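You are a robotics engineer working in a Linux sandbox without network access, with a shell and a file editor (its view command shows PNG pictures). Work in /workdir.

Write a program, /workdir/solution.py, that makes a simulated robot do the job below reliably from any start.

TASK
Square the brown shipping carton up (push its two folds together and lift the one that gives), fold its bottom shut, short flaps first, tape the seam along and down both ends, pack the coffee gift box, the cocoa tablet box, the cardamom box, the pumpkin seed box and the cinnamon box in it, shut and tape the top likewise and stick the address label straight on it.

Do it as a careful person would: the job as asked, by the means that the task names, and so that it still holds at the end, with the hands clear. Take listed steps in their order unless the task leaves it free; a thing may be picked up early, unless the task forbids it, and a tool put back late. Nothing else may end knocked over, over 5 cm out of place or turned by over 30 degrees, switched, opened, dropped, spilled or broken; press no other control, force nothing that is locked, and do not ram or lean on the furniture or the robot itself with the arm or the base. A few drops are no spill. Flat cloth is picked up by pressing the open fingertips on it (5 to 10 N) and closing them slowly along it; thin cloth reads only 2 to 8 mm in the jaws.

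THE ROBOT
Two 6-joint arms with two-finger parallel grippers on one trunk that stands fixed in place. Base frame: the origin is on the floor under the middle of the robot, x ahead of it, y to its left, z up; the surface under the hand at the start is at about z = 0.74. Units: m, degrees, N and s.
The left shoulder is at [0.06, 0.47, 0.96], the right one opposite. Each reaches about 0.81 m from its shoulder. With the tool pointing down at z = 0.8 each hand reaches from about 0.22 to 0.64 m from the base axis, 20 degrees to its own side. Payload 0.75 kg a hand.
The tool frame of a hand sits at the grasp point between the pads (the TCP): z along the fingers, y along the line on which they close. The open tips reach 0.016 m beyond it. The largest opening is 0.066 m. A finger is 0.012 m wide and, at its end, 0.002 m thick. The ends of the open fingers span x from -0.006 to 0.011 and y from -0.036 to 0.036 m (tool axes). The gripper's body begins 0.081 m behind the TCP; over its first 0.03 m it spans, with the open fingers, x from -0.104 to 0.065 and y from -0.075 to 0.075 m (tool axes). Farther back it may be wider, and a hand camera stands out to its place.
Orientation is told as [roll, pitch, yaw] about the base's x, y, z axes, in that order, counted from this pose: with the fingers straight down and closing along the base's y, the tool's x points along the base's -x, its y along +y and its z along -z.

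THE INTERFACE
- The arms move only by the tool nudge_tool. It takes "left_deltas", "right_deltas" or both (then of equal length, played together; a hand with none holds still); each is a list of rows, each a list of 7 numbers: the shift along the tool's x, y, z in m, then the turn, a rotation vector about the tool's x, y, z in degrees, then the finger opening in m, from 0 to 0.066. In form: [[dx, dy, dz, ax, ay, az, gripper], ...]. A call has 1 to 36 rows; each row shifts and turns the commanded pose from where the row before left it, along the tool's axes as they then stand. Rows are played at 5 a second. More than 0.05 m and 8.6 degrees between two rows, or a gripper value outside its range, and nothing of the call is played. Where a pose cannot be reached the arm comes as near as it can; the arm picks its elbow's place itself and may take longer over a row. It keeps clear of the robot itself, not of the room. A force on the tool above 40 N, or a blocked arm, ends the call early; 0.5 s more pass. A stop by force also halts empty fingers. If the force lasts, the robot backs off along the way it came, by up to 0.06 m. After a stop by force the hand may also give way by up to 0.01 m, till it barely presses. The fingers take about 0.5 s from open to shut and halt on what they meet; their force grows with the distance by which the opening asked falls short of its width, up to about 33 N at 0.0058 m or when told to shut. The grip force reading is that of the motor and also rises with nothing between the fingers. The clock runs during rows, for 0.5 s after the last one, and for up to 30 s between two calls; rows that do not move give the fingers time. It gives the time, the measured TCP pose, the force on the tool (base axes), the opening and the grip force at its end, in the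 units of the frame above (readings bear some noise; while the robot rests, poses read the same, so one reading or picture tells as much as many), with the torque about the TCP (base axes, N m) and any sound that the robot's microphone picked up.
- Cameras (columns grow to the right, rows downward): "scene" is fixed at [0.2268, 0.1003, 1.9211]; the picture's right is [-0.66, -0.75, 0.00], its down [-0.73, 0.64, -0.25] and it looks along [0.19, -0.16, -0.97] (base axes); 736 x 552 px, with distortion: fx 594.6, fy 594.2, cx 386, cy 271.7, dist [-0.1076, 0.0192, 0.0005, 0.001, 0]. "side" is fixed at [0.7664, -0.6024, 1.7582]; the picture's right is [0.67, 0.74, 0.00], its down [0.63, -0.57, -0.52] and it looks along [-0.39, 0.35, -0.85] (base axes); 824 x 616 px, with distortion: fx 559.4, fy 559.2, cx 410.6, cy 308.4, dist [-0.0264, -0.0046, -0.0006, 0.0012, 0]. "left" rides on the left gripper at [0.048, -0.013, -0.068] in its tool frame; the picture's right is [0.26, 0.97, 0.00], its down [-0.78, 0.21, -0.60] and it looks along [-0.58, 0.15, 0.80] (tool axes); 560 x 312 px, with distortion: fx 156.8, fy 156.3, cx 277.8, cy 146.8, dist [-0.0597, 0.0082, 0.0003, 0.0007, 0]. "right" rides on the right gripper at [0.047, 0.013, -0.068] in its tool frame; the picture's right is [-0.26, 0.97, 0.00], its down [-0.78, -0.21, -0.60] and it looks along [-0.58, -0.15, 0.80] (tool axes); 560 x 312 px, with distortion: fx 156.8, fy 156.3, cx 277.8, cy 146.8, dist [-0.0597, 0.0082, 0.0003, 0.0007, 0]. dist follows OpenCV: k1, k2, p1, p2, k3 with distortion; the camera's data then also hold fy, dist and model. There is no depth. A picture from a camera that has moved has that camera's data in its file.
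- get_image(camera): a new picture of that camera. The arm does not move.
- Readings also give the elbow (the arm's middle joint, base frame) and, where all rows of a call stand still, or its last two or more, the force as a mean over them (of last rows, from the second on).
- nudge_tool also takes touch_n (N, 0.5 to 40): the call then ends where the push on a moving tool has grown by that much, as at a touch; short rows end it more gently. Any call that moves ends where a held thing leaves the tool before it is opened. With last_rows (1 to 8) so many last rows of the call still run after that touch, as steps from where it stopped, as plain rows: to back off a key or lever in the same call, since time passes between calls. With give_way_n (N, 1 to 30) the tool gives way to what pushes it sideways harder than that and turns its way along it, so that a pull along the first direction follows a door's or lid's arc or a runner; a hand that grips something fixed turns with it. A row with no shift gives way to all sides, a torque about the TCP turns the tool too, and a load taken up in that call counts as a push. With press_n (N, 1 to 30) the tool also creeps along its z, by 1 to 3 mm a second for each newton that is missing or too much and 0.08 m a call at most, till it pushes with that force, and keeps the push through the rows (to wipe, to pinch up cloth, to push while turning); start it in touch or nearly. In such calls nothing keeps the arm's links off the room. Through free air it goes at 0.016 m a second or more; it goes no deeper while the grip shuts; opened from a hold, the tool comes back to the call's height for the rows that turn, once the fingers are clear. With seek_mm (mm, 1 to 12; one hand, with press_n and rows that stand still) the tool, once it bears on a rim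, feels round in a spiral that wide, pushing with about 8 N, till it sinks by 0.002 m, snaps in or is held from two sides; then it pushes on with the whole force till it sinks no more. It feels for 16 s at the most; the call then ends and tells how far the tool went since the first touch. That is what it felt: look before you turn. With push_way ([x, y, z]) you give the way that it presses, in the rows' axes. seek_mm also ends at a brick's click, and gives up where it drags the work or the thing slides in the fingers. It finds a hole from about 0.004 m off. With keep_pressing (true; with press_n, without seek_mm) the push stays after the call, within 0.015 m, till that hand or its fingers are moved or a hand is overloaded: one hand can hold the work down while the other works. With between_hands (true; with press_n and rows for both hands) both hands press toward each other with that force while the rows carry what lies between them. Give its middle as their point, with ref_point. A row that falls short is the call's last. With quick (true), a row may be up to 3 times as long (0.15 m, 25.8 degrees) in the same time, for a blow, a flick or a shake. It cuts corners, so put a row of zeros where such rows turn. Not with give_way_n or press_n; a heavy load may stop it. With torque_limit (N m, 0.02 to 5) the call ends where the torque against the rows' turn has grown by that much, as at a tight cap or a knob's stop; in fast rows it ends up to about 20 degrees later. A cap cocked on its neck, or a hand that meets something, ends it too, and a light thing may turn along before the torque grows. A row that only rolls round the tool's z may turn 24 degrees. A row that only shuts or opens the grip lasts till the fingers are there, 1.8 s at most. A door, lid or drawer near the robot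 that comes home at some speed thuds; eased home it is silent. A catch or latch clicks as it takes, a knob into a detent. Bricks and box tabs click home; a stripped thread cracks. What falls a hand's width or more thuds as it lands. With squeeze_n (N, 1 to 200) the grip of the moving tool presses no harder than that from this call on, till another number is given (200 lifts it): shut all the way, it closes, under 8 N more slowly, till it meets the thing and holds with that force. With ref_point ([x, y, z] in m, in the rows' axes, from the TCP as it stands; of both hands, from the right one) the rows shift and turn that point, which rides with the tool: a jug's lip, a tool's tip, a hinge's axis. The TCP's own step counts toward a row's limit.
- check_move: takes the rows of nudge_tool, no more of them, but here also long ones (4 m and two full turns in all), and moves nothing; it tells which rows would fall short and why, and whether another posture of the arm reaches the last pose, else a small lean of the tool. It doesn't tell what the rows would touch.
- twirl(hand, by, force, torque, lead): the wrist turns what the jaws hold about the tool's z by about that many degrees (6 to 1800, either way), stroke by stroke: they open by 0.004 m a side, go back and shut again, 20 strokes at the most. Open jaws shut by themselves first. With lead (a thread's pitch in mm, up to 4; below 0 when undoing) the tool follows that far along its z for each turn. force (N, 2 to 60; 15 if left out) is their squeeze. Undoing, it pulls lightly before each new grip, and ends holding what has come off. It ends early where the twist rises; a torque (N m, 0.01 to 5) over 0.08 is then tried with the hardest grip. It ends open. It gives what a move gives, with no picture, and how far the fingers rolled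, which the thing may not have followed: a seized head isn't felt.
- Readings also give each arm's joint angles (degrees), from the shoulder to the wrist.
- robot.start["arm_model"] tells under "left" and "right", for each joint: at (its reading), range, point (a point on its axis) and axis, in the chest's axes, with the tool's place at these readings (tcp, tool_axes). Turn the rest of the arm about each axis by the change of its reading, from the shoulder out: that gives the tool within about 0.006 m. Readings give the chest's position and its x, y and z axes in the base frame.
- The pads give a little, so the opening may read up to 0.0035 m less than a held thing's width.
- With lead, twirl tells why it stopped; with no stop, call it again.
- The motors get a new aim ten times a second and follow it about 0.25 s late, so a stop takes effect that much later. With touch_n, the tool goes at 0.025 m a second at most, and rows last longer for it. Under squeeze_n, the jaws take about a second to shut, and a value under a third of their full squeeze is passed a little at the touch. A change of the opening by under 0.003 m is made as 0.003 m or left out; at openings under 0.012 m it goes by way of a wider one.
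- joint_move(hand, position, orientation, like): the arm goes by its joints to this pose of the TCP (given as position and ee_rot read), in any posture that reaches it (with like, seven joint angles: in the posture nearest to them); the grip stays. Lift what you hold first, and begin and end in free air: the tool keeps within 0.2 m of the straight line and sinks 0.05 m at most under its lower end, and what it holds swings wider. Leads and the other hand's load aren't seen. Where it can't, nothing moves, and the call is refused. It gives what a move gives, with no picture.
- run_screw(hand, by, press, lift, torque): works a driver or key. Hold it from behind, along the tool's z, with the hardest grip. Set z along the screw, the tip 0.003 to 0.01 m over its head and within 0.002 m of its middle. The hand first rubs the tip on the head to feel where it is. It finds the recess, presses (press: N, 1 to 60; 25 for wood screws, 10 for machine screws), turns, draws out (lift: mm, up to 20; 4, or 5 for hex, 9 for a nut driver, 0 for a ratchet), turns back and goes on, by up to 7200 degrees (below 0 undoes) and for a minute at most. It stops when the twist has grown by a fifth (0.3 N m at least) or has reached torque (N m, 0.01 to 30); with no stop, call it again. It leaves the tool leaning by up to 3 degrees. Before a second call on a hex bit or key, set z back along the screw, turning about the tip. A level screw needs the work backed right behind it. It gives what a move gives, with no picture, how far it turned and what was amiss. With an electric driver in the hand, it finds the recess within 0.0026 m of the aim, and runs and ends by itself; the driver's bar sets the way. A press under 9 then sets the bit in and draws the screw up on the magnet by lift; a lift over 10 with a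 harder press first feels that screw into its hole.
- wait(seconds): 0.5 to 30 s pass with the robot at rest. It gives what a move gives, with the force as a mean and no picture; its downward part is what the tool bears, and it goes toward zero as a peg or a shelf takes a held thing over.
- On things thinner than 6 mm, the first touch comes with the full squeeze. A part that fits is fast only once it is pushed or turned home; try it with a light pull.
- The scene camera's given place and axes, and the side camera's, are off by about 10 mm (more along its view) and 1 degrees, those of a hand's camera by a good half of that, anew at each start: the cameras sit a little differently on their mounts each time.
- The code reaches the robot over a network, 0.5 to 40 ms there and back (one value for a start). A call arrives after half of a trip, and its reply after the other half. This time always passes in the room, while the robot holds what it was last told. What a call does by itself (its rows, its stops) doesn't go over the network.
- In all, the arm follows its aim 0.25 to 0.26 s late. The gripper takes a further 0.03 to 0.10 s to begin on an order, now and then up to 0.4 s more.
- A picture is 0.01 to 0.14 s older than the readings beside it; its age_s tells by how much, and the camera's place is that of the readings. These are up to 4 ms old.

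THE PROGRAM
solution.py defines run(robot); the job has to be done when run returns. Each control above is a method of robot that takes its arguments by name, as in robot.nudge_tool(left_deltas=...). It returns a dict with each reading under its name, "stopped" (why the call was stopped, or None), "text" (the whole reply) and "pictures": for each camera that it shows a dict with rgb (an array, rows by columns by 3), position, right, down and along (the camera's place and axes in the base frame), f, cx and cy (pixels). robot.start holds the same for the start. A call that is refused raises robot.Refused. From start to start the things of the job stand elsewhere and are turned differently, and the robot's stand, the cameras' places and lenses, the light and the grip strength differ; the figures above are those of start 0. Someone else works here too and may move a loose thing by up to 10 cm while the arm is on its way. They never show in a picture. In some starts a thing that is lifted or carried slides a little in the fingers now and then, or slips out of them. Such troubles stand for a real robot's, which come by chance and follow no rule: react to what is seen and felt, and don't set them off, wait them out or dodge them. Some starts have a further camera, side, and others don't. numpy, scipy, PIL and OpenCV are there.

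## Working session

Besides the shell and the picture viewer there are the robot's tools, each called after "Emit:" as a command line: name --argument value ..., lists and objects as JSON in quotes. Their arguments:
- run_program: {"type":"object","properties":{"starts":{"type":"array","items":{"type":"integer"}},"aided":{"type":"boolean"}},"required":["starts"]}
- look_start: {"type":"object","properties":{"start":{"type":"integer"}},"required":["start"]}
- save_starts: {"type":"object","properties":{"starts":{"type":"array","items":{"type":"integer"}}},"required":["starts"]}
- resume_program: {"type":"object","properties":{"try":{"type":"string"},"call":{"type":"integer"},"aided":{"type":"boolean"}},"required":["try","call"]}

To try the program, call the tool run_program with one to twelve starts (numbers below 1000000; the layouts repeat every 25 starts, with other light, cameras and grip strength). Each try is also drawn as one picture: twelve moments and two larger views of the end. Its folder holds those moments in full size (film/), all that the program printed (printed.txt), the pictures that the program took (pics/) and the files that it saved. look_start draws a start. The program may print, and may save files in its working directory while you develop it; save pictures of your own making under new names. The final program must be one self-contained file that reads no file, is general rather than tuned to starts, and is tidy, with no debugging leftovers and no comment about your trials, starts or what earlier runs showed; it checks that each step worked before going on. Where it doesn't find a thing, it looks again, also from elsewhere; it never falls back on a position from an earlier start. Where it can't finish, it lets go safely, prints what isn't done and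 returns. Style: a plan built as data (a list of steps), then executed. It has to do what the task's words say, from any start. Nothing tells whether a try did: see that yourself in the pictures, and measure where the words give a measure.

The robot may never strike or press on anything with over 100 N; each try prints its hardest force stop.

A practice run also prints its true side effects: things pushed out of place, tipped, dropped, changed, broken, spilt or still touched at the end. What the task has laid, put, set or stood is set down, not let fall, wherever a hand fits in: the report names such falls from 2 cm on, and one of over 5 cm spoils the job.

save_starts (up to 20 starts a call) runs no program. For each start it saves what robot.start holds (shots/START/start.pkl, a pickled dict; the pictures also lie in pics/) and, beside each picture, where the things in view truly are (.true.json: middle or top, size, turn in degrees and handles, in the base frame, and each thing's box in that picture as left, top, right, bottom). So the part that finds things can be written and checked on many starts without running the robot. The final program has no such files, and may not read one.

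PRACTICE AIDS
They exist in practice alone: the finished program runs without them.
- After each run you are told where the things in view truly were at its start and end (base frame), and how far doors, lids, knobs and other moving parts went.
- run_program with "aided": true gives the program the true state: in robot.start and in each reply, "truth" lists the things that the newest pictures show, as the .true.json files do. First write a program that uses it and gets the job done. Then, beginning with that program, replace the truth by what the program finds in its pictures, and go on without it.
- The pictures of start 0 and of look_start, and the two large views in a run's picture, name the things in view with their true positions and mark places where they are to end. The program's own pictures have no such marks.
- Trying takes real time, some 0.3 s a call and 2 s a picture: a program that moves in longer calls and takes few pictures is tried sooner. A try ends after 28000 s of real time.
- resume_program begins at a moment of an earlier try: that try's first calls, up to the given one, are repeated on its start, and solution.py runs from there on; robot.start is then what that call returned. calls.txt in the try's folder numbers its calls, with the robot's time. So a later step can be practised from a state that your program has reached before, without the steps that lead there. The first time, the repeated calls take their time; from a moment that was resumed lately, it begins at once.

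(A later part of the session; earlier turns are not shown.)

```bash
cd /workdir; cat src/e_job.py src/f_square.py src/g_fold.py
```

```text
# --------------------------------------------------------------------------- the job and its survey

SURVEY = ((0, 35, 75, 55, 80, 115), (-5, 10, 120, 65, 80, -30), (50, 45, 45, 0, 95, 15),
          (45, 0, 130, 25, 10, -20), (80, 55, 30, -45, 105, -100), (80, 5, 125, -65, 55, -75))
FOUND = 0.55  # this share of a thing's outline has to match


class Job:
    """The robot and what is known of the things."""

    def __init__(self, robot):
        self.rig = Rig(robot)
        self.eyes = Eyes(self.rig)
        self.near_edge = None
        self.site = None  # of the carton, once it stands
        self.carton = Shape(lying_carton, ("card", "table"), (0.45, 0, 0, 2), LOOSE + (0,))
        self.loose = {"tape gun": Shape(lying_gun, ("red", "not red"), (0.45, 0, 0), LOOSE),
                      "address label": Shape(lying_label, ("white", "not white"), (0.45, 0, 0), LOOSE),
                      **{name: Shape(partial(lying_box, box.size), ("not table", "table"), (0.45, 0, 0), LOOSE)
                         for name, box in BOXES.items()}}  # what lies on the table

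    def obstacles(self, names):
        """The blocks that those loose things take up; the label stands for its feeder."""
        bulk = {"address label": standing_feeder, "tape gun": partial(lying_gun, blocks=GUN_BULK)}
        return np.vstack([np.zeros((0, 4, 3))] + [bulk.get(name, self.loose[name].build)(*self.loose[name].value) for name in names])

    def room_for(self, site, *hands):
        """The nearest site to that one at which the carton, and hands in those poses, are clear of the loose things."""
        blocks = np.vstack([site.shape((0,) * 4).blocks] + [placed(hand_blocks(pose.gap), pose.p, pose.R) for pose in hands])
        shifts = grid(np.arange(-0.03, 0.035, 0.01), np.arange(-0.08, 0.125, 0.01), [0])
        room = clearance(blocks, self.obstacles(self.loose), shifts)
        return site._replace(centre=site.centre + shifts[np.argmin(np.linalg.norm(shifts, axis=1) - 5 * np.minimum(room, 0.015))])

    def inspect(self, expected):
        """Look at the carton from above and from both hands, and fit its expected shape to what they show."""
        self.rig.swing(*(Pose(vec(0.29, -0.02 - 0.33 * arm.sign, 1.09), rot_z(68 * arm.sign) @ DOWN, OPEN)
                         for arm in self.rig.arms.values()))
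        views = [self.eyes.look(camera) for camera in ("scene", *SIDES)]
        near = np.arange(-0.12, 0.125, 0.01)
        search(views[0], expected, grid(near, near) + expected.value[:2], expected.yaw + np.arange(-32, 33, 4), 0.01)
        sightings = fit([(view, expected) for view in views], [expected, *(view.guesses[-1] for view in views[1:])], (10, 5, 3))
        report(self, expected, views, sightings)
        require(match(sightings) > 0.4, "the carton does not look as it should")
        self.carton = expected
        return expected.value

    def inspect_at(self, site, flaps, *doubt):
        """Inspect the standing carton; returns the angles of its upper flaps."""
        x, y, yaw, opening, *flaps = self.inspect(site.shape(flaps, *doubt))
        self.site = Site(vec(x, y, 0), yaw, site.level, opening)
        return vec(*flaps)

    def glance(self, flaps=(90,) * 4):
        """Follow up from above where the standing carton has slid to; returns the view."""
        view, shape = self.eyes.look(), self.site.shape(flaps, (0.02, 0.02, 5, 1, 0, 0, 0, 0))
        sightings = fit([(view, shape)], [shape], (16, 8, 3))
        report(self, shape, [view], sightings)
        require(match(sightings) > 0.4, "the carton is not where it was")
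        self.site, self.carton = Site(shape.centre, shape.yaw, self.site.level, shape.value[3]), shape
        return view

    def spot(self, view, name, known):
        """Look for a loose thing all over the table, but where the carton and the known things are; returns its match."""
        shape, taken = self.loose[name], [self.carton.blocks, self.obstacles(known)]
        if name in BOXES:
            spots = spots_of(view, "not table", TABLE + BOXES[name].size[2], taken, self.near_edge)
            return search(view, shape, spots, np.arange(0, 180, 12), 0.006, BOXES[name].colour)
        if name == "tape gun":
            return search(view, shape, spots_of(view, "red", 0.78, taken, self.near_edge), np.arange(0, 360, 8), 0.008)
        return search(view, shape, spots_of(view, "white", 0.815, taken, self.near_edge), np.arange(90, 270, 8), 0.006)

    def update(self, view):
        """Follow up the loose things, the clearest first; returns the names of those that the view does not show."""
        before = {name: shape.value.copy() for name, shape in self.loose.items()}
        known = [name for name, shape in self.loose.items() if match(fit([(view, shape)], [shape], (5, 3))) > FOUND]
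        for least in (0.8, 0.65, FOUND):
            for name in self.loose:
                if name not in known and self.spot(view, name, known) > least:
                    known.append(name)
        for name, shape in self.loose.items():
            put(shape, shape.value if name in known else before[name])
        return [name for name in self.loose if name not in known]

    def hover_over(self, name, arm, grasp, height):
        """Bring the hand over a loose thing, wherever it has been put meanwhile; returns the pose in which to take it."""
        shape, move = self.loose[name], partial(self.rig.swing_one, arm)
        for _ in range(5):
            aimed, before = grasp(shape), shape.value.copy()
            move([backed(aimed, 0.12), backed(aimed, height)])
            self.rig.settle(arm.side)
            view = self.eyes.look(arm.side)
            sightings = fit([(view, shape)], [shape], (14, 7, 3))
            seen(self, name, view, sightings)
            if match(sightings) < 0.4:
                put(shape, before)
                move([backed(aimed, 0.12), PARKED])
                self.update(self.eyes.look())
            elif norm(grasp(shape).p - aimed.p) < 0.015:
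                put(shape, shape.value)
                return grasp(shape)
        raise Trouble(f"the {name} is not to be found")


def survey(job):
    """Find the things and, from pictures of them in many postures, the faults of the arms and cameras."""
    rig, eyes = job.rig, job.eyes
    for _ in range(3):
        rig.swing(PARKED, PARKED)
        before = eyes.look()
        job.near_edge = table_edge(before)
        spots = grid(np.arange(0.3, 0.62, 0.015), np.arange(-0.2, 0.3, 0.015))
        if search(before, job.carton, spots, np.arange(-44, 45, 4), 0.012) < 0.4:
            continue
        missing = job.update(before)
        views = []
        for side in SIDES:
            for q in SURVEY:
                rig.swing(**{side: Posture(q)})
                views.append(eyes.look(side))
            rig.swing(**{side: PARKED})
        after = eyes.look()
        marks = [job.carton] + [shape for name, shape in job.loose.items() if name not in missing]
        marks = [shape for shape in marks
                 if match([Sighting(after, shape, 3)]) > 0.8 * match([Sighting(before, shape, 3)])]
        if job.carton in marks and calibrate(job, views, after, marks):
            job.near_edge = table_edge(after)
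            job.update(after)
            return
    raise Trouble("the flat carton is not to be seen clearly")


def calibrate(job, views, scene, marks):
    arms, fingers = job.rig.arms.values(), [(view, Fingers()) for view in views]
    fit(fingers, [arm.mount for arm in arms], (22, 12, 5))
    guesses = [job.eyes.scene, *marks, *(guess for arm in arms for guess in (arm.offsets, arm.seat))]
    fit([(view, job.carton) for view in views] + [(scene, shape) for shape in marks], guesses, (36, 20, 10))
    guesses += [arm.mount for arm in arms] + [view.guesses[-1] for view in views]
    sightings = fit([(view, shape) for view in views + [scene] for shape in marks] + fingers, guesses, (6, 3))
    return all(match([s for s in sightings if s.view.arm is arm and s.shape is job.carton]) > 0.5 for arm in arms)


# --------------------------------------------------------------------------- squaring the carton up

def open_carton(job):
    """Push the folds of the flat carton together and lift the right one, so that the creases give."""
    rig = job.rig
    rig.swing(PARKED, PARKED)
    origin, axes = job.carton.centre, rot_z(job.carton.yaw)
    shift = np.clip(origin[1] + 0.06, 0.02, 0.15)  # lets both hands reach when the walls stand
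    outward = max(0.335 - (origin + axes @ vec(-0.1, -0.076, 0))[0], 0)  # leaves room for a hand at the near flaps

    def hand(way, y, z, lean, x):
        return tips_at(origin + axes @ vec(x - 0.015, way * y, TABLE + z),
                       axes @ aim(vec(0, -way * sin(lean), -cos(lean)), x=way * Y), 0.04)

    def at_folds(left_out, left_z, right_out, right_z, lean=15):
        return hand(1, LENGTH / 2 + left_out, left_z, lean, 0), hand(-1, LENGTH / 2 + WIDTH + right_out, right_z, lean, 0)

    def opened(angle, x, slack=0):
        slid, share = shift * ramp(angle, 30, 90), ramp(angle, 35, 85)
        return (hand(1, LENGTH / 2 - 0.06 * share * cos(angle) + slack - slid, 0.06 * share * sin(angle), 15 + 13 * share, x),
                hand(-1, LENGTH / 2 + WIDTH * cos(angle) + 0.002 + slid, WIDTH * sin(angle) - 0.02 * share, 15 + 5 * share, x))

    rig.swing(*at_folds(-0.01, 0.12, -0.01, 0.12, 5))
    rig.move(*at_folds(-0.005, 0.03, -0.005, 0.035, 5))
    rig.settle()
    rig.follow([at_folds(0, 0.018, 0, 0.022, 5), at_folds(0.017, 0.015, 0.017, 0.018, 5), at_folds(0.017, -0.001, 0.017, -0.002, 5),
                at_folds(-0.002, 0, -0.009, 0.001)], step=0.005, rest=3)
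    forces('push')
    rig.follow([at_folds(-0.002, 0.002, -push, z) for push, z in ((0.02, 0.014), (0.03, 0.026), (0.037, 0.038), (0.042, 0.05))], step=0.003)
    forces('lift')
    angles('lift')
    rig.follow([opened(angle, outward * ramp(angle, 35, 85)) for angle in (25, 35, 45, 55, 65, 75, 85, 92)], step=0.008)
    angles('top')
    rig.follow([opened(angle, outward, 0.02) for angle in (80, 65, 50, 35)], step=0.012)
    angles('back')
    rig.back_off(0.15)
    *_, opening = job.inspect(Shape(lying_carton, ("card", "table"), (*(origin + outward * axes[:, 0])[:2], job.carton.yaw, 24),
                                    LOOSE + (12,)))
    require(opening > 15, "the carton has stayed flat")


def stand_carton_up(job):
    """Take the carton by its upper bottom flap and stand it on its top flaps."""
    rig, (_, _, yaw, opening) = job.rig, job.carton.value
    origin, axes = job.carton.centre + TABLE * Z, rot_z(yaw)
    site = job.room_for(Site(vec(0.41, -0.04, 0), 105, ON_FLAPS, opening))
    edge, grip = (LONG_HINGE + FLAP) * X, vec(-0.101, -0.095, SHEET + WIDTH * sin(opening))

    def raised(angle, pitch, gap=0):
        return Pose(origin + axes @ (edge + rot_y(angle) @ (grip - edge)), axes @ rot_y(pitch) @ aim(heading(32), y=-Z), gap)

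    def carried(angle, lift):
        """The flap gives under the carton's weight, so the fingers turn ahead of it."""
        pose, share = raised(angle, angle + 7), ramp(angle, 24, 80)
        foot, turn = origin + axes @ edge, rot_z((site.yaw - 90 - yaw) * share)
        shift = site.at(0, -WIDTH / 2, -edge[0]) - foot
        return Pose(foot + shift * share + turn @ (pose.p - foot) + lift * Z, turn @ pose.R, 0)

    ready = backed(raised(0, 45, OPEN), 0.06)
    rig.swing(right=[shifted(ready, 0.08 * Z), ready])
    rig.settle("right")
    rig.move(right=[raised(0, 45, OPEN), raised(8, 40, 0.05), raised(16, 34, 0.03), raised(24, 32)], step=0.012, rest=4)
    angles('pinch %.4f'%rig.right.gap)
    require(0.001 < rig.right.gap < 0.006, "the flap is not between the fingers")
    rig.move(right=[carried(55, 0.02), carried(72, 0.04), carried(90, 0.04)], step=0.015, turn=4, rest=3, by_joints=True)
    angles('hang')
    rig.move(right=carried(90, -0.003), step=0.006)
    angles('up')
    rig.grip(right=0.03)
    angles('down')
    rig.move(right=backed(rig.right.goal, 0.09))
    job.inspect_at(site._replace(opening=28), (0,) * 4, (0.02, 0.02, 6, 8, 4, 4, 4, 4))


def pinching_short_flaps(site, up, gap):
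    return [Pose(site.at(way * LENGTH / 2, way * 0.01, up), aim(site.across * sin(tilt) - Z * cos(tilt), x=-site.across), gap)
            for way, tilt in ((1, 12), (-1, 18))]


def pinch_flaps(rig, pinching):
    """Bring both hands down over two standing flaps and close them."""
    rig.swing(*(backed(pose, 0.07) for pose in pinching(0.113, 0.04)))
    rig.settle()
    rig.move(*pinching(0.113, 0.04), step=0.012)
    rig.grip(left=0, right=0)
    require(all(0.001 < arm.gap < 0.006 for arm in rig.arms.values()), "a flap is not between the fingers")


def set_down(rig, pinching):
    rig.move(*pinching(0.106, 0), step=0.005)
    rig.grip(left=0.03, right=0.03)
    rig.back_off(0.07)


def square_carton(job):
    """Hold the carton by its short flaps and bend it past square, as it springs back."""
    rig = job.rig
    pinch_flaps(rig, partial(pinching_short_flaps, job.site))
    square = job.room_for(Site(vec(0.41, -0.015, 0), 92, ON_FLAPS))
    past = job.room_for(Site(square.centre, 88, ON_FLAPS, 143))
    stages = [vec(*site.centre, site.yaw, site.opening) for site in (job.site, square, past, square)]
    for one, other in zip(stages, stages[1:]):
        rig.follow([pinching_short_flaps(Site(v[:3], v[3], ON_FLAPS, v[4]), 0.128, 0) for v in np.linspace(one, other, 5)],
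                   step=0.012, turn=5)
        angles('stage')
    set_down(rig, partial(pinching_short_flaps, square))
    job.inspect_at(square._replace(opening=86), (0,) * 4, (0.02, 0.02, 6, 10, 4, 4, 4, 4))
    require(abs(job.site.opening - 90) < 12, "the carton is not square")


# --------------------------------------------------------------------------- folding flaps

WORK_SITE = Site(vec(0.42, -0.03, 0), 157, ON_FLAPS)


def on_flap(hinge, outward, angle, radius, off):
    """A point so far off the outer face of a flap that is folded in by that angle."""
    return hinge + radius * (Z * cos(angle) - outward * sin(angle)) + (off + SHEET / 2) * (outward * cos(angle) + Z * sin(angle))


def on_short_flap(site, way, angle, radius, pitch, off=0, across=0, gap=0):
    """Fingertips on the short flap at the left hand's end (way 1) or at the right hand's (way -1)."""
    point = on_flap(site.at(way * LENGTH / 2, across, SHORT_HINGE), way * site.along, angle, radius,
                    off + 0.005 * abs(sin(pitch - angle)))
    return tips_at(point, pointing(yaw_of(-way * site.along), pitch, -1), gap)


def come_down_to(rig, poses, height=0.06):
    rig.swing(*(shifted(pose, height * Z) for pose in poses))
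    rig.move(*poses)
    rig.settle()


def fold_bottom_short_flaps(job):
    """Fold both short flaps in, and then far down into the carton so that they stay level."""
    rig, site = job.rig, job.site

    def astride(angle, off=0):
        """One finger stays outside the front flap and so keeps the carton square."""
        return [on_short_flap(site, way, angle, 0.065, 70, off, -WIDTH / 2, 0.03) for way in (1, -1)]

    def midway(angle, radius, pitch, off=0):
        return [on_short_flap(site, way, angle, radius, pitch, off) for way in (1, -1)]

    come_down_to(rig, astride(0, 0.025))
    rig.follow([astride(angle) for angle in (0, 15, 30, 45, 60, 75, 88)], step=0.006)
    angles('in')
    rig.follow([astride(angle) for angle in (70, 50, 30, 15)], step=0.012)
    rig.back_off(0.07)
    angles('out')
    come_down_to(rig, midway(30, 0.06, 68, 0.012))
    stroke = [midway(*stage) for stage in ((50, 0.06, 72), (70, 0.06, 78), (90, 0.055, 82), (110, 0.05, 86),
                                           (140, 0.045, 92), (160, 0.045, 98), (175, 0.045, 103), (190, 0.045, 104))]
    rig.follow(stroke, step=0.007)
    angles('deep')
    rig.follow(stroke[4::-1], step=0.012)
    rig.back_off(0.08)
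    flaps = job.inspect_at(site._replace(opening=90), (0, 0, 90, 90))


def pinching_long_flaps(site, up, gap):
    return [Pose(site.at(way * along, way * WIDTH / 2, up), aim(-Z * cos(tilt) - site.along * sin(tilt), x=way * site.along), gap)
            for way, along, tilt in ((1, 0.042, 30), (-1, 0.03, 0))]


def turn_carton(job):
    """Turn the carton by its long flaps till its seam lies as the tape gun can run."""
    rig, start, end = job.rig, job.site, job.room_for(WORK_SITE)
    pinch_flaps(rig, partial(pinching_long_flaps, start))
    rig.follow([pinching_long_flaps(Site(v[:3], v[3], ON_FLAPS), 0.129, 0)
                for v in np.linspace((*start.centre, start.yaw), (*end.centre, end.yaw), 6)], step=0.012, turn=5)
    set_down(rig, partial(pinching_long_flaps, end))
    job.inspect_at(end, (0, 0, 90, 90))
    require(abs(job.site.yaw - end.yaw) < 8, "the carton has not turned")


def leaning(site, back, out):
    """The left hand's axes, with its wrist by these angles toward the robot's end of the seam and toward the back wall."""
    return aim(-Z - tan(back) * site.along - tan(out) * site.across, y=site.across)


def on_long_flaps(site, angle, radius=0.062, off=0):
    out = np.interp(angle, (0, 45, 90), (28, 24, 14))
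    back, front = (on_flap(site.at(0, way * WIDTH / 2, LONG_HINGE), way * site.across, angle, radius, off + 0.003) for way in (1, -1))
    return tips_at(back, leaning(site, 35, out), 0), tips_at(front, pointing(site.yaw - 90, 82 - out), 0)


def on_seam(site, up, along=0, across=0, gap=0.05, back=48, out=0):
    """The left fingertips on both sides of the seam."""
    return tips_at(site.at(along, across, LONG_HINGE + up), leaning(site, back, out), gap)


def fold_long_flaps(job):
    """Fold both long flaps down, and leave the left hand holding them."""
    rig, site = job.rig, job.site
    come_down_to(rig, on_long_flaps(site, 0, off=0.018))
    rig.follow([on_long_flaps(site, angle) for angle in (0, 15, 30, 45, 60, 75, 90, 100)], step=0.006)
    angles('long')
    hold_seam(job)


def hold_seam(job):
    rig, site = job.rig, job.site
    aside = tips_at(site.at(-0.035, -0.045, LONG_HINGE - 0.015), pointing(site.yaw - 90, 60), 0)
    rig.move(on_seam(site, -0.015, 0.02, 0.02, 0, 40, 14), aside, step=0.006)
    rig.move(left=on_seam(site, -0.005, 0.03, 0, 0.05, 44, 14), step=0.006, rest=3)
    rig.move(left=on_seam(site, -0.022, 0.03), step=0.006)
    rig.move(right=backed(aside, 0.12), step=0.015)
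    rig.move(left=on_seam(site, -0.027), step=0.006)
    log('tips',mm(rig.left.tips-site.at(0,0,LONG_HINGE)))
    require(rig.left.tips[2] < site.level + LONG_HINGE + 0.012, "the long flaps do not lie flat")
```

```bash
cd /workdir; cat src/h_tape.py src/i_pack.py src/z_plan.py; cat dev/h.py
```

```text
# --------------------------------------------------------------------------- the tape gun

GRIP = Pose(vec(0.045, 0, 0), DOWN @ rot_z(180))  # the tool on the gun's handle
ROLLER, ROLLER_RADIUS = vec(0.23, -0.028, 0), 0.02
HANGING_HIGH, HANGING_LOW = Posture((20, 0, 65, 0, 25, 0), 0), Posture((20, 0, 118, 0, -28, 0), 0)


def on_gun(arm, gun):
    """The pose in which to take the lying gun, as near to its direction as the wrist rolls."""
    point = gun.centre + GRIP.p[0] * heading(gun.yaw) + (GUN_LEVEL - 0.002) * Z
    return Pose(point, rot_z(min(wrap(gun.yaw), yaw_of(point - arm.shoulder) - 11)) @ GRIP.R, 0.055)


def rolling_up(arm, grasp):
    """Poses that stand the gun up on its roller, since held level it would twist out of the fingers."""
    yaw, foot, poses, pitch = yaw_of(grasp.R[:, 0]), vec(0.193, -0.036, -0.029), [], 0
    for roll, least in ((0, 12), (6, 24), (16, 34), (30, 42), (45, 48), (60, 52), (75, 56), (90, 60)):
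        for pitch in range(max(pitch, least), 90):
            axes = rot_z(yaw) @ rot_y(pitch) @ rot_x(roll)
            drawn = foot[0] * (1 - cos(pitch)) + (grasp.p[0] - 0.4) * ramp(roll, 0, 30)
            pose = Pose(grasp.p + (rot_z(yaw) - axes) @ foot - drawn * heading(yaw), axes @ GRIP.R, 0)
            if -173 < arm.joints_for(pose, vec(0, 0, 0, 45, 90, -170))[5] < 0:
                break
        poses.append(pose)
    return poses


def with_roller_at(point, yaw, pitch, slip=(0,) * 6):
    """The tool's pose with the roller at the point and the handle rising from it toward yaw."""
    axes = rot_z(yaw + 180) @ rot_x(90) @ rot_z(-pitch)
    return Pose(point - axes @ (ROLLER - GRIP.p + slip[:3]), axes @ rotation(slip[3:]).T @ GRIP.R, 0)


def take_gun(job):
    rig, arm = job.rig, job.rig.right
    grasp = job.hover_over("tape gun", arm, partial(on_gun, arm), 0.07)
    rig.move(right=backed(grasp, 0.033), step=0.012)
    rig.move(right=grasp, step=0.008)
    rig.settle("right")
    rig.grip(right=0)
    inhand('shut')
    require(0.017 < arm.gap < 0.025, "the gun's handle is not between the fingers")
    job.gun_pose = grasp
    rising = rolling_up(arm, grasp)
    rig.move(right=rising, step=0.012, turn=4)
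    inhand('rolled')
    rig.move(right=shifted(rising[-1], 0.07 * Z))
    rig.settle("right")
    inhand('up')
    rig.move(right=with_roller_at(vec(0.48, -0.4, 1), 165, 75), step=0.02, turn=5)
    rig.move(right=[HANGING_HIGH, HANGING_LOW], step=0.02, turn=5, by_joints=True)
    rig.settle("right")
    inhand('low')


def held_gun(tool, *slip):
    axes = tool.R @ GRIP.R.T @ rotation(slip[3:])
    return placed(GUN_TAPE, tool.p + axes @ (slip[:3] - GRIP.p), axes)


def measure_slip(job):
    """Show the gun to the left hand's camera; returns how it is shifted and turned in the fingers."""
    rig, site = job.rig, job.site
    rig.move(right=with_roller_at(site.at(-0.18, 0, 0.1), site.yaw, 85), step=0.015)
    rig.settle("right")
    gun = Shape(partial(held_gun, rig.right.pose), ("tape", "not tape"), (0, 0, 0, 0, 3, 0), (0.007, 0.003, 0.004, 1, 5, 2))
    views = job.glance(), job.eyes.look("left")
    sightings = fit([(view, gun) for view in views], [gun], (24, 12, 5, 3))
    inhand('measured %s %s' % (mm((rotation(gun.value[3:]) @ (gun.value[:3] - GRIP.p + ROLLER)) @ GRIP.R), ['%.2f' % match([s]) for s in sightings]))
    require(match(sightings) > 0.2, "the tape gun does not hang as it should")
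    return gun.value


def pressing(site, slip, along, up, pitch, push, weight):
    """The pose that holds the roller at a place by the seam, leaning on it with a push along the seam and a weight."""
    force, loose = vec(push, -weight), vec(-sin(pitch + 9), cos(pitch + 9))  # the handle gives this way in the fingers
    bend = force @ loose / 280
    along, up = vec(along, up) + force / 500 + bend * loose
    return with_roller_at(site.at(along, 0, up), site.yaw, pitch - np.degrees(bend / 0.187), slip)


def beside_seam(site, up):
    return tips_at(site.at(0.02, 0.066, LONG_HINGE + up), aim(-Z - 0.75 * site.across - 0.7 * site.along, y=site.across), 0)


def tape_seam(job):
    """Roll the tape up the far end, along the seam and down the near end, and cut it."""
    rig, slip = job.rig, measure_slip(job)
    end, top = LENGTH / 2 + 0.022, LONG_HINGE + 0.022

    def roll(*stages):
        for stage in stages:
            rig.move(right=pressing(job.site, slip, *stage), step=0.004, turn=3, rest=0)
            rolled('', stage)

    rig.move(right=pressing(job.site, slip, -end - 0.025, 0.006, 85, 0, 0), step=0.012)
    rig.settle("right")
    del rig.sounds[:]
    roll((-end, 0.01, 84, 5, 0), (-end, top - 0.024, 82, 5, -6), (0.005 - end, top - 0.007, 80, 4, -5),
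         (0.018 - end, top, 78, 2.5, -1), (-0.1, top, 76, 2, 5), (-0.085, top, 76, 2, 6))
    require("rip" in rig.sounds, "the tape has not caught on the carton")
    site = job.site
    rig.move(left=on_seam(site, 0.04, 0.02), step=0.008)
    rig.move(left=[on_seam(site, 0.04, 0.02, 0.066, 0, 45, 30), beside_seam(site, 0.04)])
    rig.move(left=beside_seam(site, -0.019), step=0.008)
    roll((-0.04, top, 66, 3, 6), (0.02, top, 52, 2.5, 5), (0.07, top, 40, 2, 5))
    job.glance()
    mark('far', 'x')
    roll((0.105, top, 32, 1, 5), (0.12, top, 30, 0, 4.5), (end - 0.009, top - 0.005, 30, -2, 3.5),
         (end - 0.001, top - 0.016, 30, -4, 2), (end, top - 0.03, 30, -5.5, 2), (end, 0.018, 30, -5.5, 2))
    for pitch in range(40, 75, 8):
        if "snap" not in rig.sounds:
            roll((end, 0.018, pitch, -5, -1))
    require("snap" in rig.sounds, "the tape has not been cut")
    rig.move(right=[pressing(job.site, slip, end + 0.045, up, 60, 0, 0) for up in (0.018, 0.13)], step=0.01)
    rig.move(left=backed(beside_seam(site, 0.02), 0.08))


def put_gun_back(job):
    rig, arm, site = job.rig, job.rig.right, job.site
    rig.swing(left=PARKED)
    rig.move(right=with_roller_at(flat(site.at(-0.03, -0.12, 0)) + 1.01 * Z, site.yaw, 80), step=0.02, turn=5)
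    rig.move(right=[HANGING_LOW, HANGING_HIGH], step=0.02, turn=5, by_joints=True)
    rising = rolling_up(arm, job.gun_pose)
    rig.move(right=[with_roller_at(vec(0.48, -0.4, 1), 165, 75), shifted(rising[-1], 0.07 * Z)], step=0.02, turn=5)
    rig.settle("right")
    inhand('over')
    rig.move(right=rising[::-1] + [shifted(job.gun_pose, 0.002 * Z, 0)], step=0.012, turn=4)
    inhand('laid')
    rig.grip(right=0.055)
    rig.move(right=backed(arm.goal, 0.12), step=0.015)
    job.gun_pose = None
    arm.trim[:] = 0


# --------------------------------------------------------------------------- turning over and packing

def on_long_walls(site, grip, roll, squeeze):
    """Open fingertips on both long walls, at grip (along, up) from their middle before the carton was rolled by that angle."""
    turn, pitch = rotation(-roll * site.across), roll / 10  # the fingertips hold only end on
    return [tips_at(site.at(0, way * (WIDTH / 2 - squeeze), 0) + turn @ (grip[0] * site.along + grip[1] * Z),
                    turn @ aim(-way * site.across * cos(pitch) + site.along * sin(pitch), x=site.along), 0.05)
            for way in (1, -1)]


def roll_carton(job, site, grip):
    """Press the carton between both hands, and roll it a quarter turn to stand at that site."""
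    rig, start, end = job.rig, job.site, job.room_for(site, *on_long_walls(site, grip, 90, -0.015))

    def held(roll, lift, squeeze=0.004):
        share, level = roll / 90, (start if roll < 45 else end).level
        site = Site(start.centre + share * (end.centre - start.centre), start.yaw + share * wrap(end.yaw - start.yaw),
                    level + lift * (0.97 - level))
        return on_long_walls(site, grip, roll, squeeze)

    rig.swing(*map(Arm.start_of, rig.arms.values(), zip(held(0, 1, -0.03), held(0, 0), held(45, 1), held(90, 1), held(90, 0))))
    rig.move(*held(0, 0, -0.02))
    rig.settle()
    rig.move(*held(0, 0), step=0.004, rest=2)
    forces('squeezed'); angles()
    rig.follow([held(roll, lift) for roll, lift in ((0, 0.3), (8, 0.7), (20, 1), (35, 1))], step=0.012, turn=5)
    forces('rolled'); angles()
    rig.follow([held(roll, lift) for roll, lift in ((50, 1), (70, 1), (82, 0.7), (90, 0.25))], step=0.012, turn=5)
    forces('rolled'); angles()
    rig.move(*held(90, 0), step=0.005)
    forces('down'); angles()
    rig.move(*held(90, 0, -0.025), step=0.008)
    rig.move(*held(90, 1, -0.04))
    job.inspect_at(end, (90 if end.level == ON_END else 0,) * 4, (0.02, 0.02, 6, 0, 4, 4, 4, 4))


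# --------------------------------------------------------------------------- the plan

PLAN = [("survey", survey),
        ("open", open_carton),
        ("stand", stand_carton_up),
        ("square", square_carton),
        ("shorts", fold_bottom_short_flaps),
        ("turn", turn_carton),
        ("longs", fold_long_flaps),
        ("gun1", take_gun),
        ("tape1", tape_seam),
        ("gunback1", put_gun_back),
        ("flip1", roll_carton, Site(vec(0.4, -0.025, 0), 162, ON_END), (-0.025, 0.012)),
        ("flip2", roll_carton, WORK_SITE._replace(level=ON_BOTTOM), (-0.036, 0.025))]
"""development harness: builds src into one module, logs, records replies, checkpoints the job"""
import sys,glob,pickle,os,copy,types,time,json,traceback
_src=''.join(open(f).read() for f in sorted(glob.glob('/workdir/src/*.py')))
_path='/workdir/tmp/lib_%d.py'%os.getpid() if os.getcwd()=='/workdir' else os.path.abspath('lib.py')
if os.getcwd()!='/workdir': open(_path,'w').write(_src)
else:
    import linecache; linecache.cache[_path]=(len(_src),None,_src.splitlines(True),_path)
lib=types.ModuleType('lib'); sys.modules['lib']=lib; exec(compile(_src,_path,'exec'),lib.__dict__)
from lib import *
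sys.path.insert(0,'/workdir/dev')
from truth import carton_truth,gun_truth
np.set_printoptions(precision=4,suppress=True,linewidth=200)
D=types.SimpleNamespace(n=0,truth={},gauge=(np.eye(3),np.zeros(3)),mute=False,job=None,record=True,out=None,step='',dry=False)
def log(*a):
    if D.out: print(*a,file=D.out); return
    with open('log.txt','a') as f: print(*a,file=f)
lib.log=log
def mm(v): return (np.asarray(v)*1000).round(0).astype(int)
lib.mm=mm
def loadall(f):
    o=[]; f=open(f,'rb')
    try:
        while 1: o.append(pickle.load(f))
    except EOFError: return o
def pack(r):
    r=dict(r); r['pictures']={k:{**p,'rgb':cv2.imencode('.png',p['rgb'])[1]} for k,p in r.get('pictures',{}).items()}; return r
def unpack(r):
    r=dict(r); r['pictures']={k:{**p,'rgb':cv2.imdecode(p['rgb'],1)} for k,p in r.get('pictures',{}).items()}; return r
def take(r):
    if 'truth' in r:
        T={t['name'].replace('brown shipping ',''):t for t in r['truth']}; has=any('flap' in k or 'wall' in k for k in T)
        D.truth={**{k:v for k,v in D.truth.items() if not(has and 'carton' in k)},**{k:v for k,v in T.items() if has or 'carton' not in k}}; D.stale=not has
_call=Rig.call
def call(s,name,**kw):
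    D.n+=1; k=len(s.sounds)
    try: r=_call(s,name,**kw)
    except s.robot.Refused as e:
        log('REFUSED',D.n,name,str(e)[:100])
        if D.record: pickle.dump((D.n,name,None),open('replies.pkl','ab'))
        raise
    take(r)
    if 'left_position' in r: D.F=[vec(*r[k+'_contact_force']).round().astype(int) for k in SIDES]
    if D.record: pickle.dump((D.n,name,pack(r)),open('replies.pkl','ab'))
    if r.get('stopped'): log('STOP',D.n,r['stopped'][:90])
    if [x for x in s.sounds[k:] if not(D.mute and x=='rip')]: log('SND',D.n,*s.sounds[k:])
    if 'out of reach' in r['text']: log('REACH',D.n)
    return r
Rig.call=call
Rig.__getstate__=lambda s:{k:v for k,v in s.__dict__.items() if k!='robot'}
def mark(name,step=None):
    if D.record: pickle.dump((D.n,name,step,pickle.dumps((D.job,D.gauge,D.truth))),open('marks.pkl','ab'))
    log('MARK',D.n,name)
lib.mark=mark
def restore(robot,run,call):
    n,name,step,blob=[m for m in loadall('/workdir/runs/%s/marks.pkl'%run) if m[0]==call][-1]
    D.job,D.gauge,D.truth=pickle.loads(blob); D.n=n; D.job.rig.robot=robot
    if type(robot).__name__=='Mock': robot.dry(D.job)
    return step
def setgauge():
    C=carton_truth(D.truth); c=D.job.carton
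    if C: R=rot_z(c.yaw-yaw_of(C['R'][:,0])); D.gauge=R,c.centre-R@flat(C['t'])
def mine(p): return D.gauge[0]@vec(*p)+D.gauge[1]
def ct():
    C=carton_truth(D.truth)
    if C: C.update(R=D.gauge[0]@C['R'],t=mine(C['t']),c=mine(C['c']))
    return C
def angles(tag=''):
    C=ct()
    if D.dry: return
    if not C: return log(tag,D.n,'no truth')
    R=C['R']; up=abs(R[2,0])>.7
    log(tag,D.n,'STALE'*getattr(D,'stale',0),'th=%.0f'%C['th'],'c' if up else 'o',mm(C['c' if up else 't']),'yaw=%.1f'%yaw_of(R[:,1 if up else 0]),'tilt=%.0f'%np.degrees(np.arccos(abs(R[2,0 if up else 2]))),*['%s=%.0f'%(k,v) for k,v in sorted(C['fl'].items(),key=lambda kv:kv[0][::-1]) if abs(v)>3],'lag',*[mm(a.lag) for a in D.job.rig.arms.values()])
lib.angles=angles
def forces(tag=''): log(tag,D.n,*[x for a,F in zip(D.job.rig.arms.values(),D.F) for x in('|',mm(a.tips),'lag',mm(a.lag),'F',F)])
lib.forces=forces
def snap(cam,tag=''):
    r=D.job.rig.call('get_image',camera=cam); cv2.imwrite('im%03d_%s_%s.png'%(D.n,tag,cam),r['pictures'][cam]['rgb'][:,:,::-1])
lib.snap=snap
def drive(robot,plan,source=None,upto=None):
    """run plan (name, step, args) from its start or from the mark source=(run, call)"""
    D.dry=type(robot).__name__=='Mock'; first=0
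    if source: first=restore(robot,*source) or 0
    else: D.job=Job(robot); take(robot.start); D.record and pickle.dump((0,'start',pack(robot.start)),open('replies.pkl','ab'))
    if source and isinstance(first,str): names=[p[0] for p in plan]; first=names.index(first) if first in names else 0
    for i,(what,step,*args) in list(enumerate(plan))[first:]:
        mark(what,what); t0=time.process_time()
        try: step(D.job,*args)
        except Trouble as e: log('TROUBLE',D.n,what,e); angles('at'); mark('trouble'); return False
        except Exception: log('CRASH',D.n,traceback.format_exc()[-700:]); mark('crash'); return False
        if step is survey: setgauge(); calib(D.job)
        angles('done %.0fs'%(time.process_time()-t0))
        if what==upto: break
    mark('end',plan[i+1][0] if i+1<len(plan) else None); return True
class Replay:
    """gives back the recorded replies of a run"""
    class Refused(Exception): pass
    def __init__(s,run,call=0):
        s.R={n:(name,r) for n,name,r in loadall('/workdir/runs/%s/replies.pkl'%run)}; s.start=unpack(s.R[0][1]) if 0 in s.R else None; s.n=call; D.record=False; D.out=sys.stdout; D.n=call
    def __getattr__(s,name):
        def f(**kw):
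            s.n+=1
            while s.R[s.n][0]!=name: s.n+=1
            if s.R[s.n][1] is None: raise s.Refused()
            return unpack(s.R[s.n][1])
        return f
def montage(ims,cols,name='m',scale=1):
    h=max(i.shape[0] for i in ims); w=max(i.shape[1] for i in ims); ims=list(ims)+[np.zeros((1,1,3),np.uint8)]*(-len(ims)%cols)
    P=[cv2.copyMakeBorder(np.uint8(i),0,h-i.shape[0],0,w-i.shape[1],0) for i in ims]
    M=np.vstack([np.hstack(P[i:i+cols]) for i in range(0,len(P),cols)])
    cv2.imwrite('/workdir/tmp/%s.png'%name,cv2.resize(M,None,fx=scale,fy=scale,interpolation=cv2.INTER_AREA)[:,:,::-1])
def draw(V,S,k=1):
    im=cv2.resize(np.uint8(V.rgb),None,fx=k,fy=k,interpolation=cv2.INTER_CUBIC); V.place()
    for sh in S:
        e=Sighting(V,sh,3)
        if not len(e.found): continue
        ok=np.zeros(len(e.found),bool); ok[e.found]=np.abs(e.misses())<1.2
        for p,o in zip(V.project(e.points()),ok): cv2.circle(im,tuple(((p+.5)*k).astype(int)),int(k>1),(0,255,0) if o else (255,0,255),-1)
    return im
lib.draw=draw
def calib(job):
    o=[]
    for n,sh in job.loose.items():
        t=D.truth.get(n) or D.truth.get('red '+n)
        if t:
            p=mine(t['handles'][0] if 'gun' in n else t['centre']); o.append('%s %s %.1f'%(n[:4],mm(sh.value[:2]-p[:2]),wrap(sh.yaw-t['yaw']-(0 if 'gun' in n else 90)-yaw_of(D.gauge[0][:,0]),180)))
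    log('  gauge',mm(mine((.45,0,0))-vec(.45,0,0))[:2],'%.2f'%yaw_of(D.gauge[0][:,0]),'edge %.3f'%job.near_edge,*o)
    for a in job.rig.arms.values(): log('  ',a.side,a.offsets.value.round(1),mm(a.seat.value[:3]),a.seat.value[3:5].round(1),mm(a.mount.value[:3]))
def report(job,shape,views,sightings):
    C=ct(); v=shape.value; e=''
    if C:
        up=abs(C['R'][2,0])>.7; e='err %s yaw %.1f th %.1f'%(mm(v[:2]-C['c' if up else 't'][:2]),wrap(v[2]-yaw_of(C['R'][:,1 if up else 0]),180),v[3]-C['th'])
    log('  seen',D.n,mm(v[:2]),v[2:].round(0).astype(int),e,'match',*['%.2f'%match([s]) for s in sightings])
    if D.record: cv2.imwrite('fit%03d.jpg'%D.n,np.vstack([cv2.resize(draw(views[0],[shape]),(560,420))]+[draw(V,[shape]) for V in views[1:]])[:,:,::-1])
lib.report=report
def seen(job,name,view,sightings):
    sh=job.loose[name]; t=D.truth.get(name) or D.truth.get('red '+name); e=''
    if t: p=mine(t['handles'][0] if 'gun' in name else t['centre']); e='err %s %.1f'%(mm(sh.value[:2]-p[:2]),wrap(sh.yaw-t['yaw']-(0 if 'gun' in name else 90)-yaw_of(D.gauge[0][:,0]),180))
    log('  over',D.n,name[:4],mm(sh.value[:2]),'%.0f'%sh.yaw,e,'match %.2f'%match(sightings))
    if D.record: cv2.imwrite('fit%03d.jpg'%D.n,draw(view,[sh],2)[:,:,::-1])
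lib.seen=seen
def truegun():
    """roller and axes of the gun in the right hand"""
    t=gun_truth(D.truth)
    if not t or D.dry: return None,None
    d=D.gauge[0]@t['d']; z=-D.job.rig.right.pose.R[:,2]; z=unit(z-d*(d@z)); G=np.c_[d,np.cross(z,d),z]@rot_z(-10.2)
    return mine(t['h'])+G@vec(.23,-.028,0),G
def inhand(tag=''):
    r,G=truegun(); a=D.job.rig.right; P=a.pose
    if r is not None: log(tag,D.n,'roller in hand',mm((r-P.p)@P.R),'turn',rotvec(P.R.T@G@DOWN@rot_z(180)).round(1),'gap',a.gap,'lag',mm(a.lag),a.q.round(0).astype(int))
lib.inhand=inhand
def rolled(tag,want):
    r,G=truegun(); C=ct(); a=D.job.rig.right; site=D.job.site
    if r is None or not C: return
    t=heading(yaw_of(C['R'][:,1])); t=t*np.sign(t@site.along); M=np.array([t,np.cross(t,Z),Z]); x=-G[:,0]
    log(tag,D.n,'want',mm(want[:2]),want[2],'true',mm(M@(r-C['c'])),'al %.0f'%np.degrees(np.arctan2(x[2],x@t)),'ax',np.degrees(M@G[:,2])[[0,2]].round().astype(int),'lag',mm(M@a.lag),'slid',mm(M@(C['c']-site.centre))[:2],'%.1f'%wrap(yaw_of(t)-site.yaw),'fl',*['%.0f'%v for k,v in sorted(C['fl'].items()) if k[0] in 'fb' and v>20],'rips',D.job.rig.sounds.count('rip'))
lib.rolled=rolled; D.mute=True
exec(open('/workdir/dev/clash.py').read())
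def views_at(run,call,count=3):
    """job and the last pictures up to that call, offline"""
    run=os.path.basename(glob.glob('/workdir/runs/%s*'%run)[0]); D.record=False; D.out=sys.stdout
    n0=max(m[0] for m in loadall('/workdir/runs/%s/marks.pkl'%run) if m[0]<call); restore(None,run,n0); job=D.job
    RR=[x for x in loadall('/workdir/runs/%s/replies.pkl'%run) if n0<x[0]<=call and x[2]]; want=[n for n,k,r in RR if k=='get_image'][-count:]; V=[]
    for n,k,r in RR:
        take(r)
        if 'left_position' in r:
            for a in job.rig.arms.values(): a.read(r)
        if n in want: (cam,p),=unpack(r)['pictures'].items(); V.append(job.eyes.view(cam,p))
    return job,V
def trueshape():
    C=ct(); up=C['R'][2,0]; e='b' if up<0 else 't'; yaw=yaw_of(C['R'][:,1]*(1 if up<0 else -1)); o='fbrl' if up<0 else 'fblr'
    return Site(flat(C['c']),yaw,ON_FLAPS if up<0 else ON_BOTTOM,C['th'] if up<0 else 180-C['th']),[C['fl'].get(w+e,0) for w in o]
```

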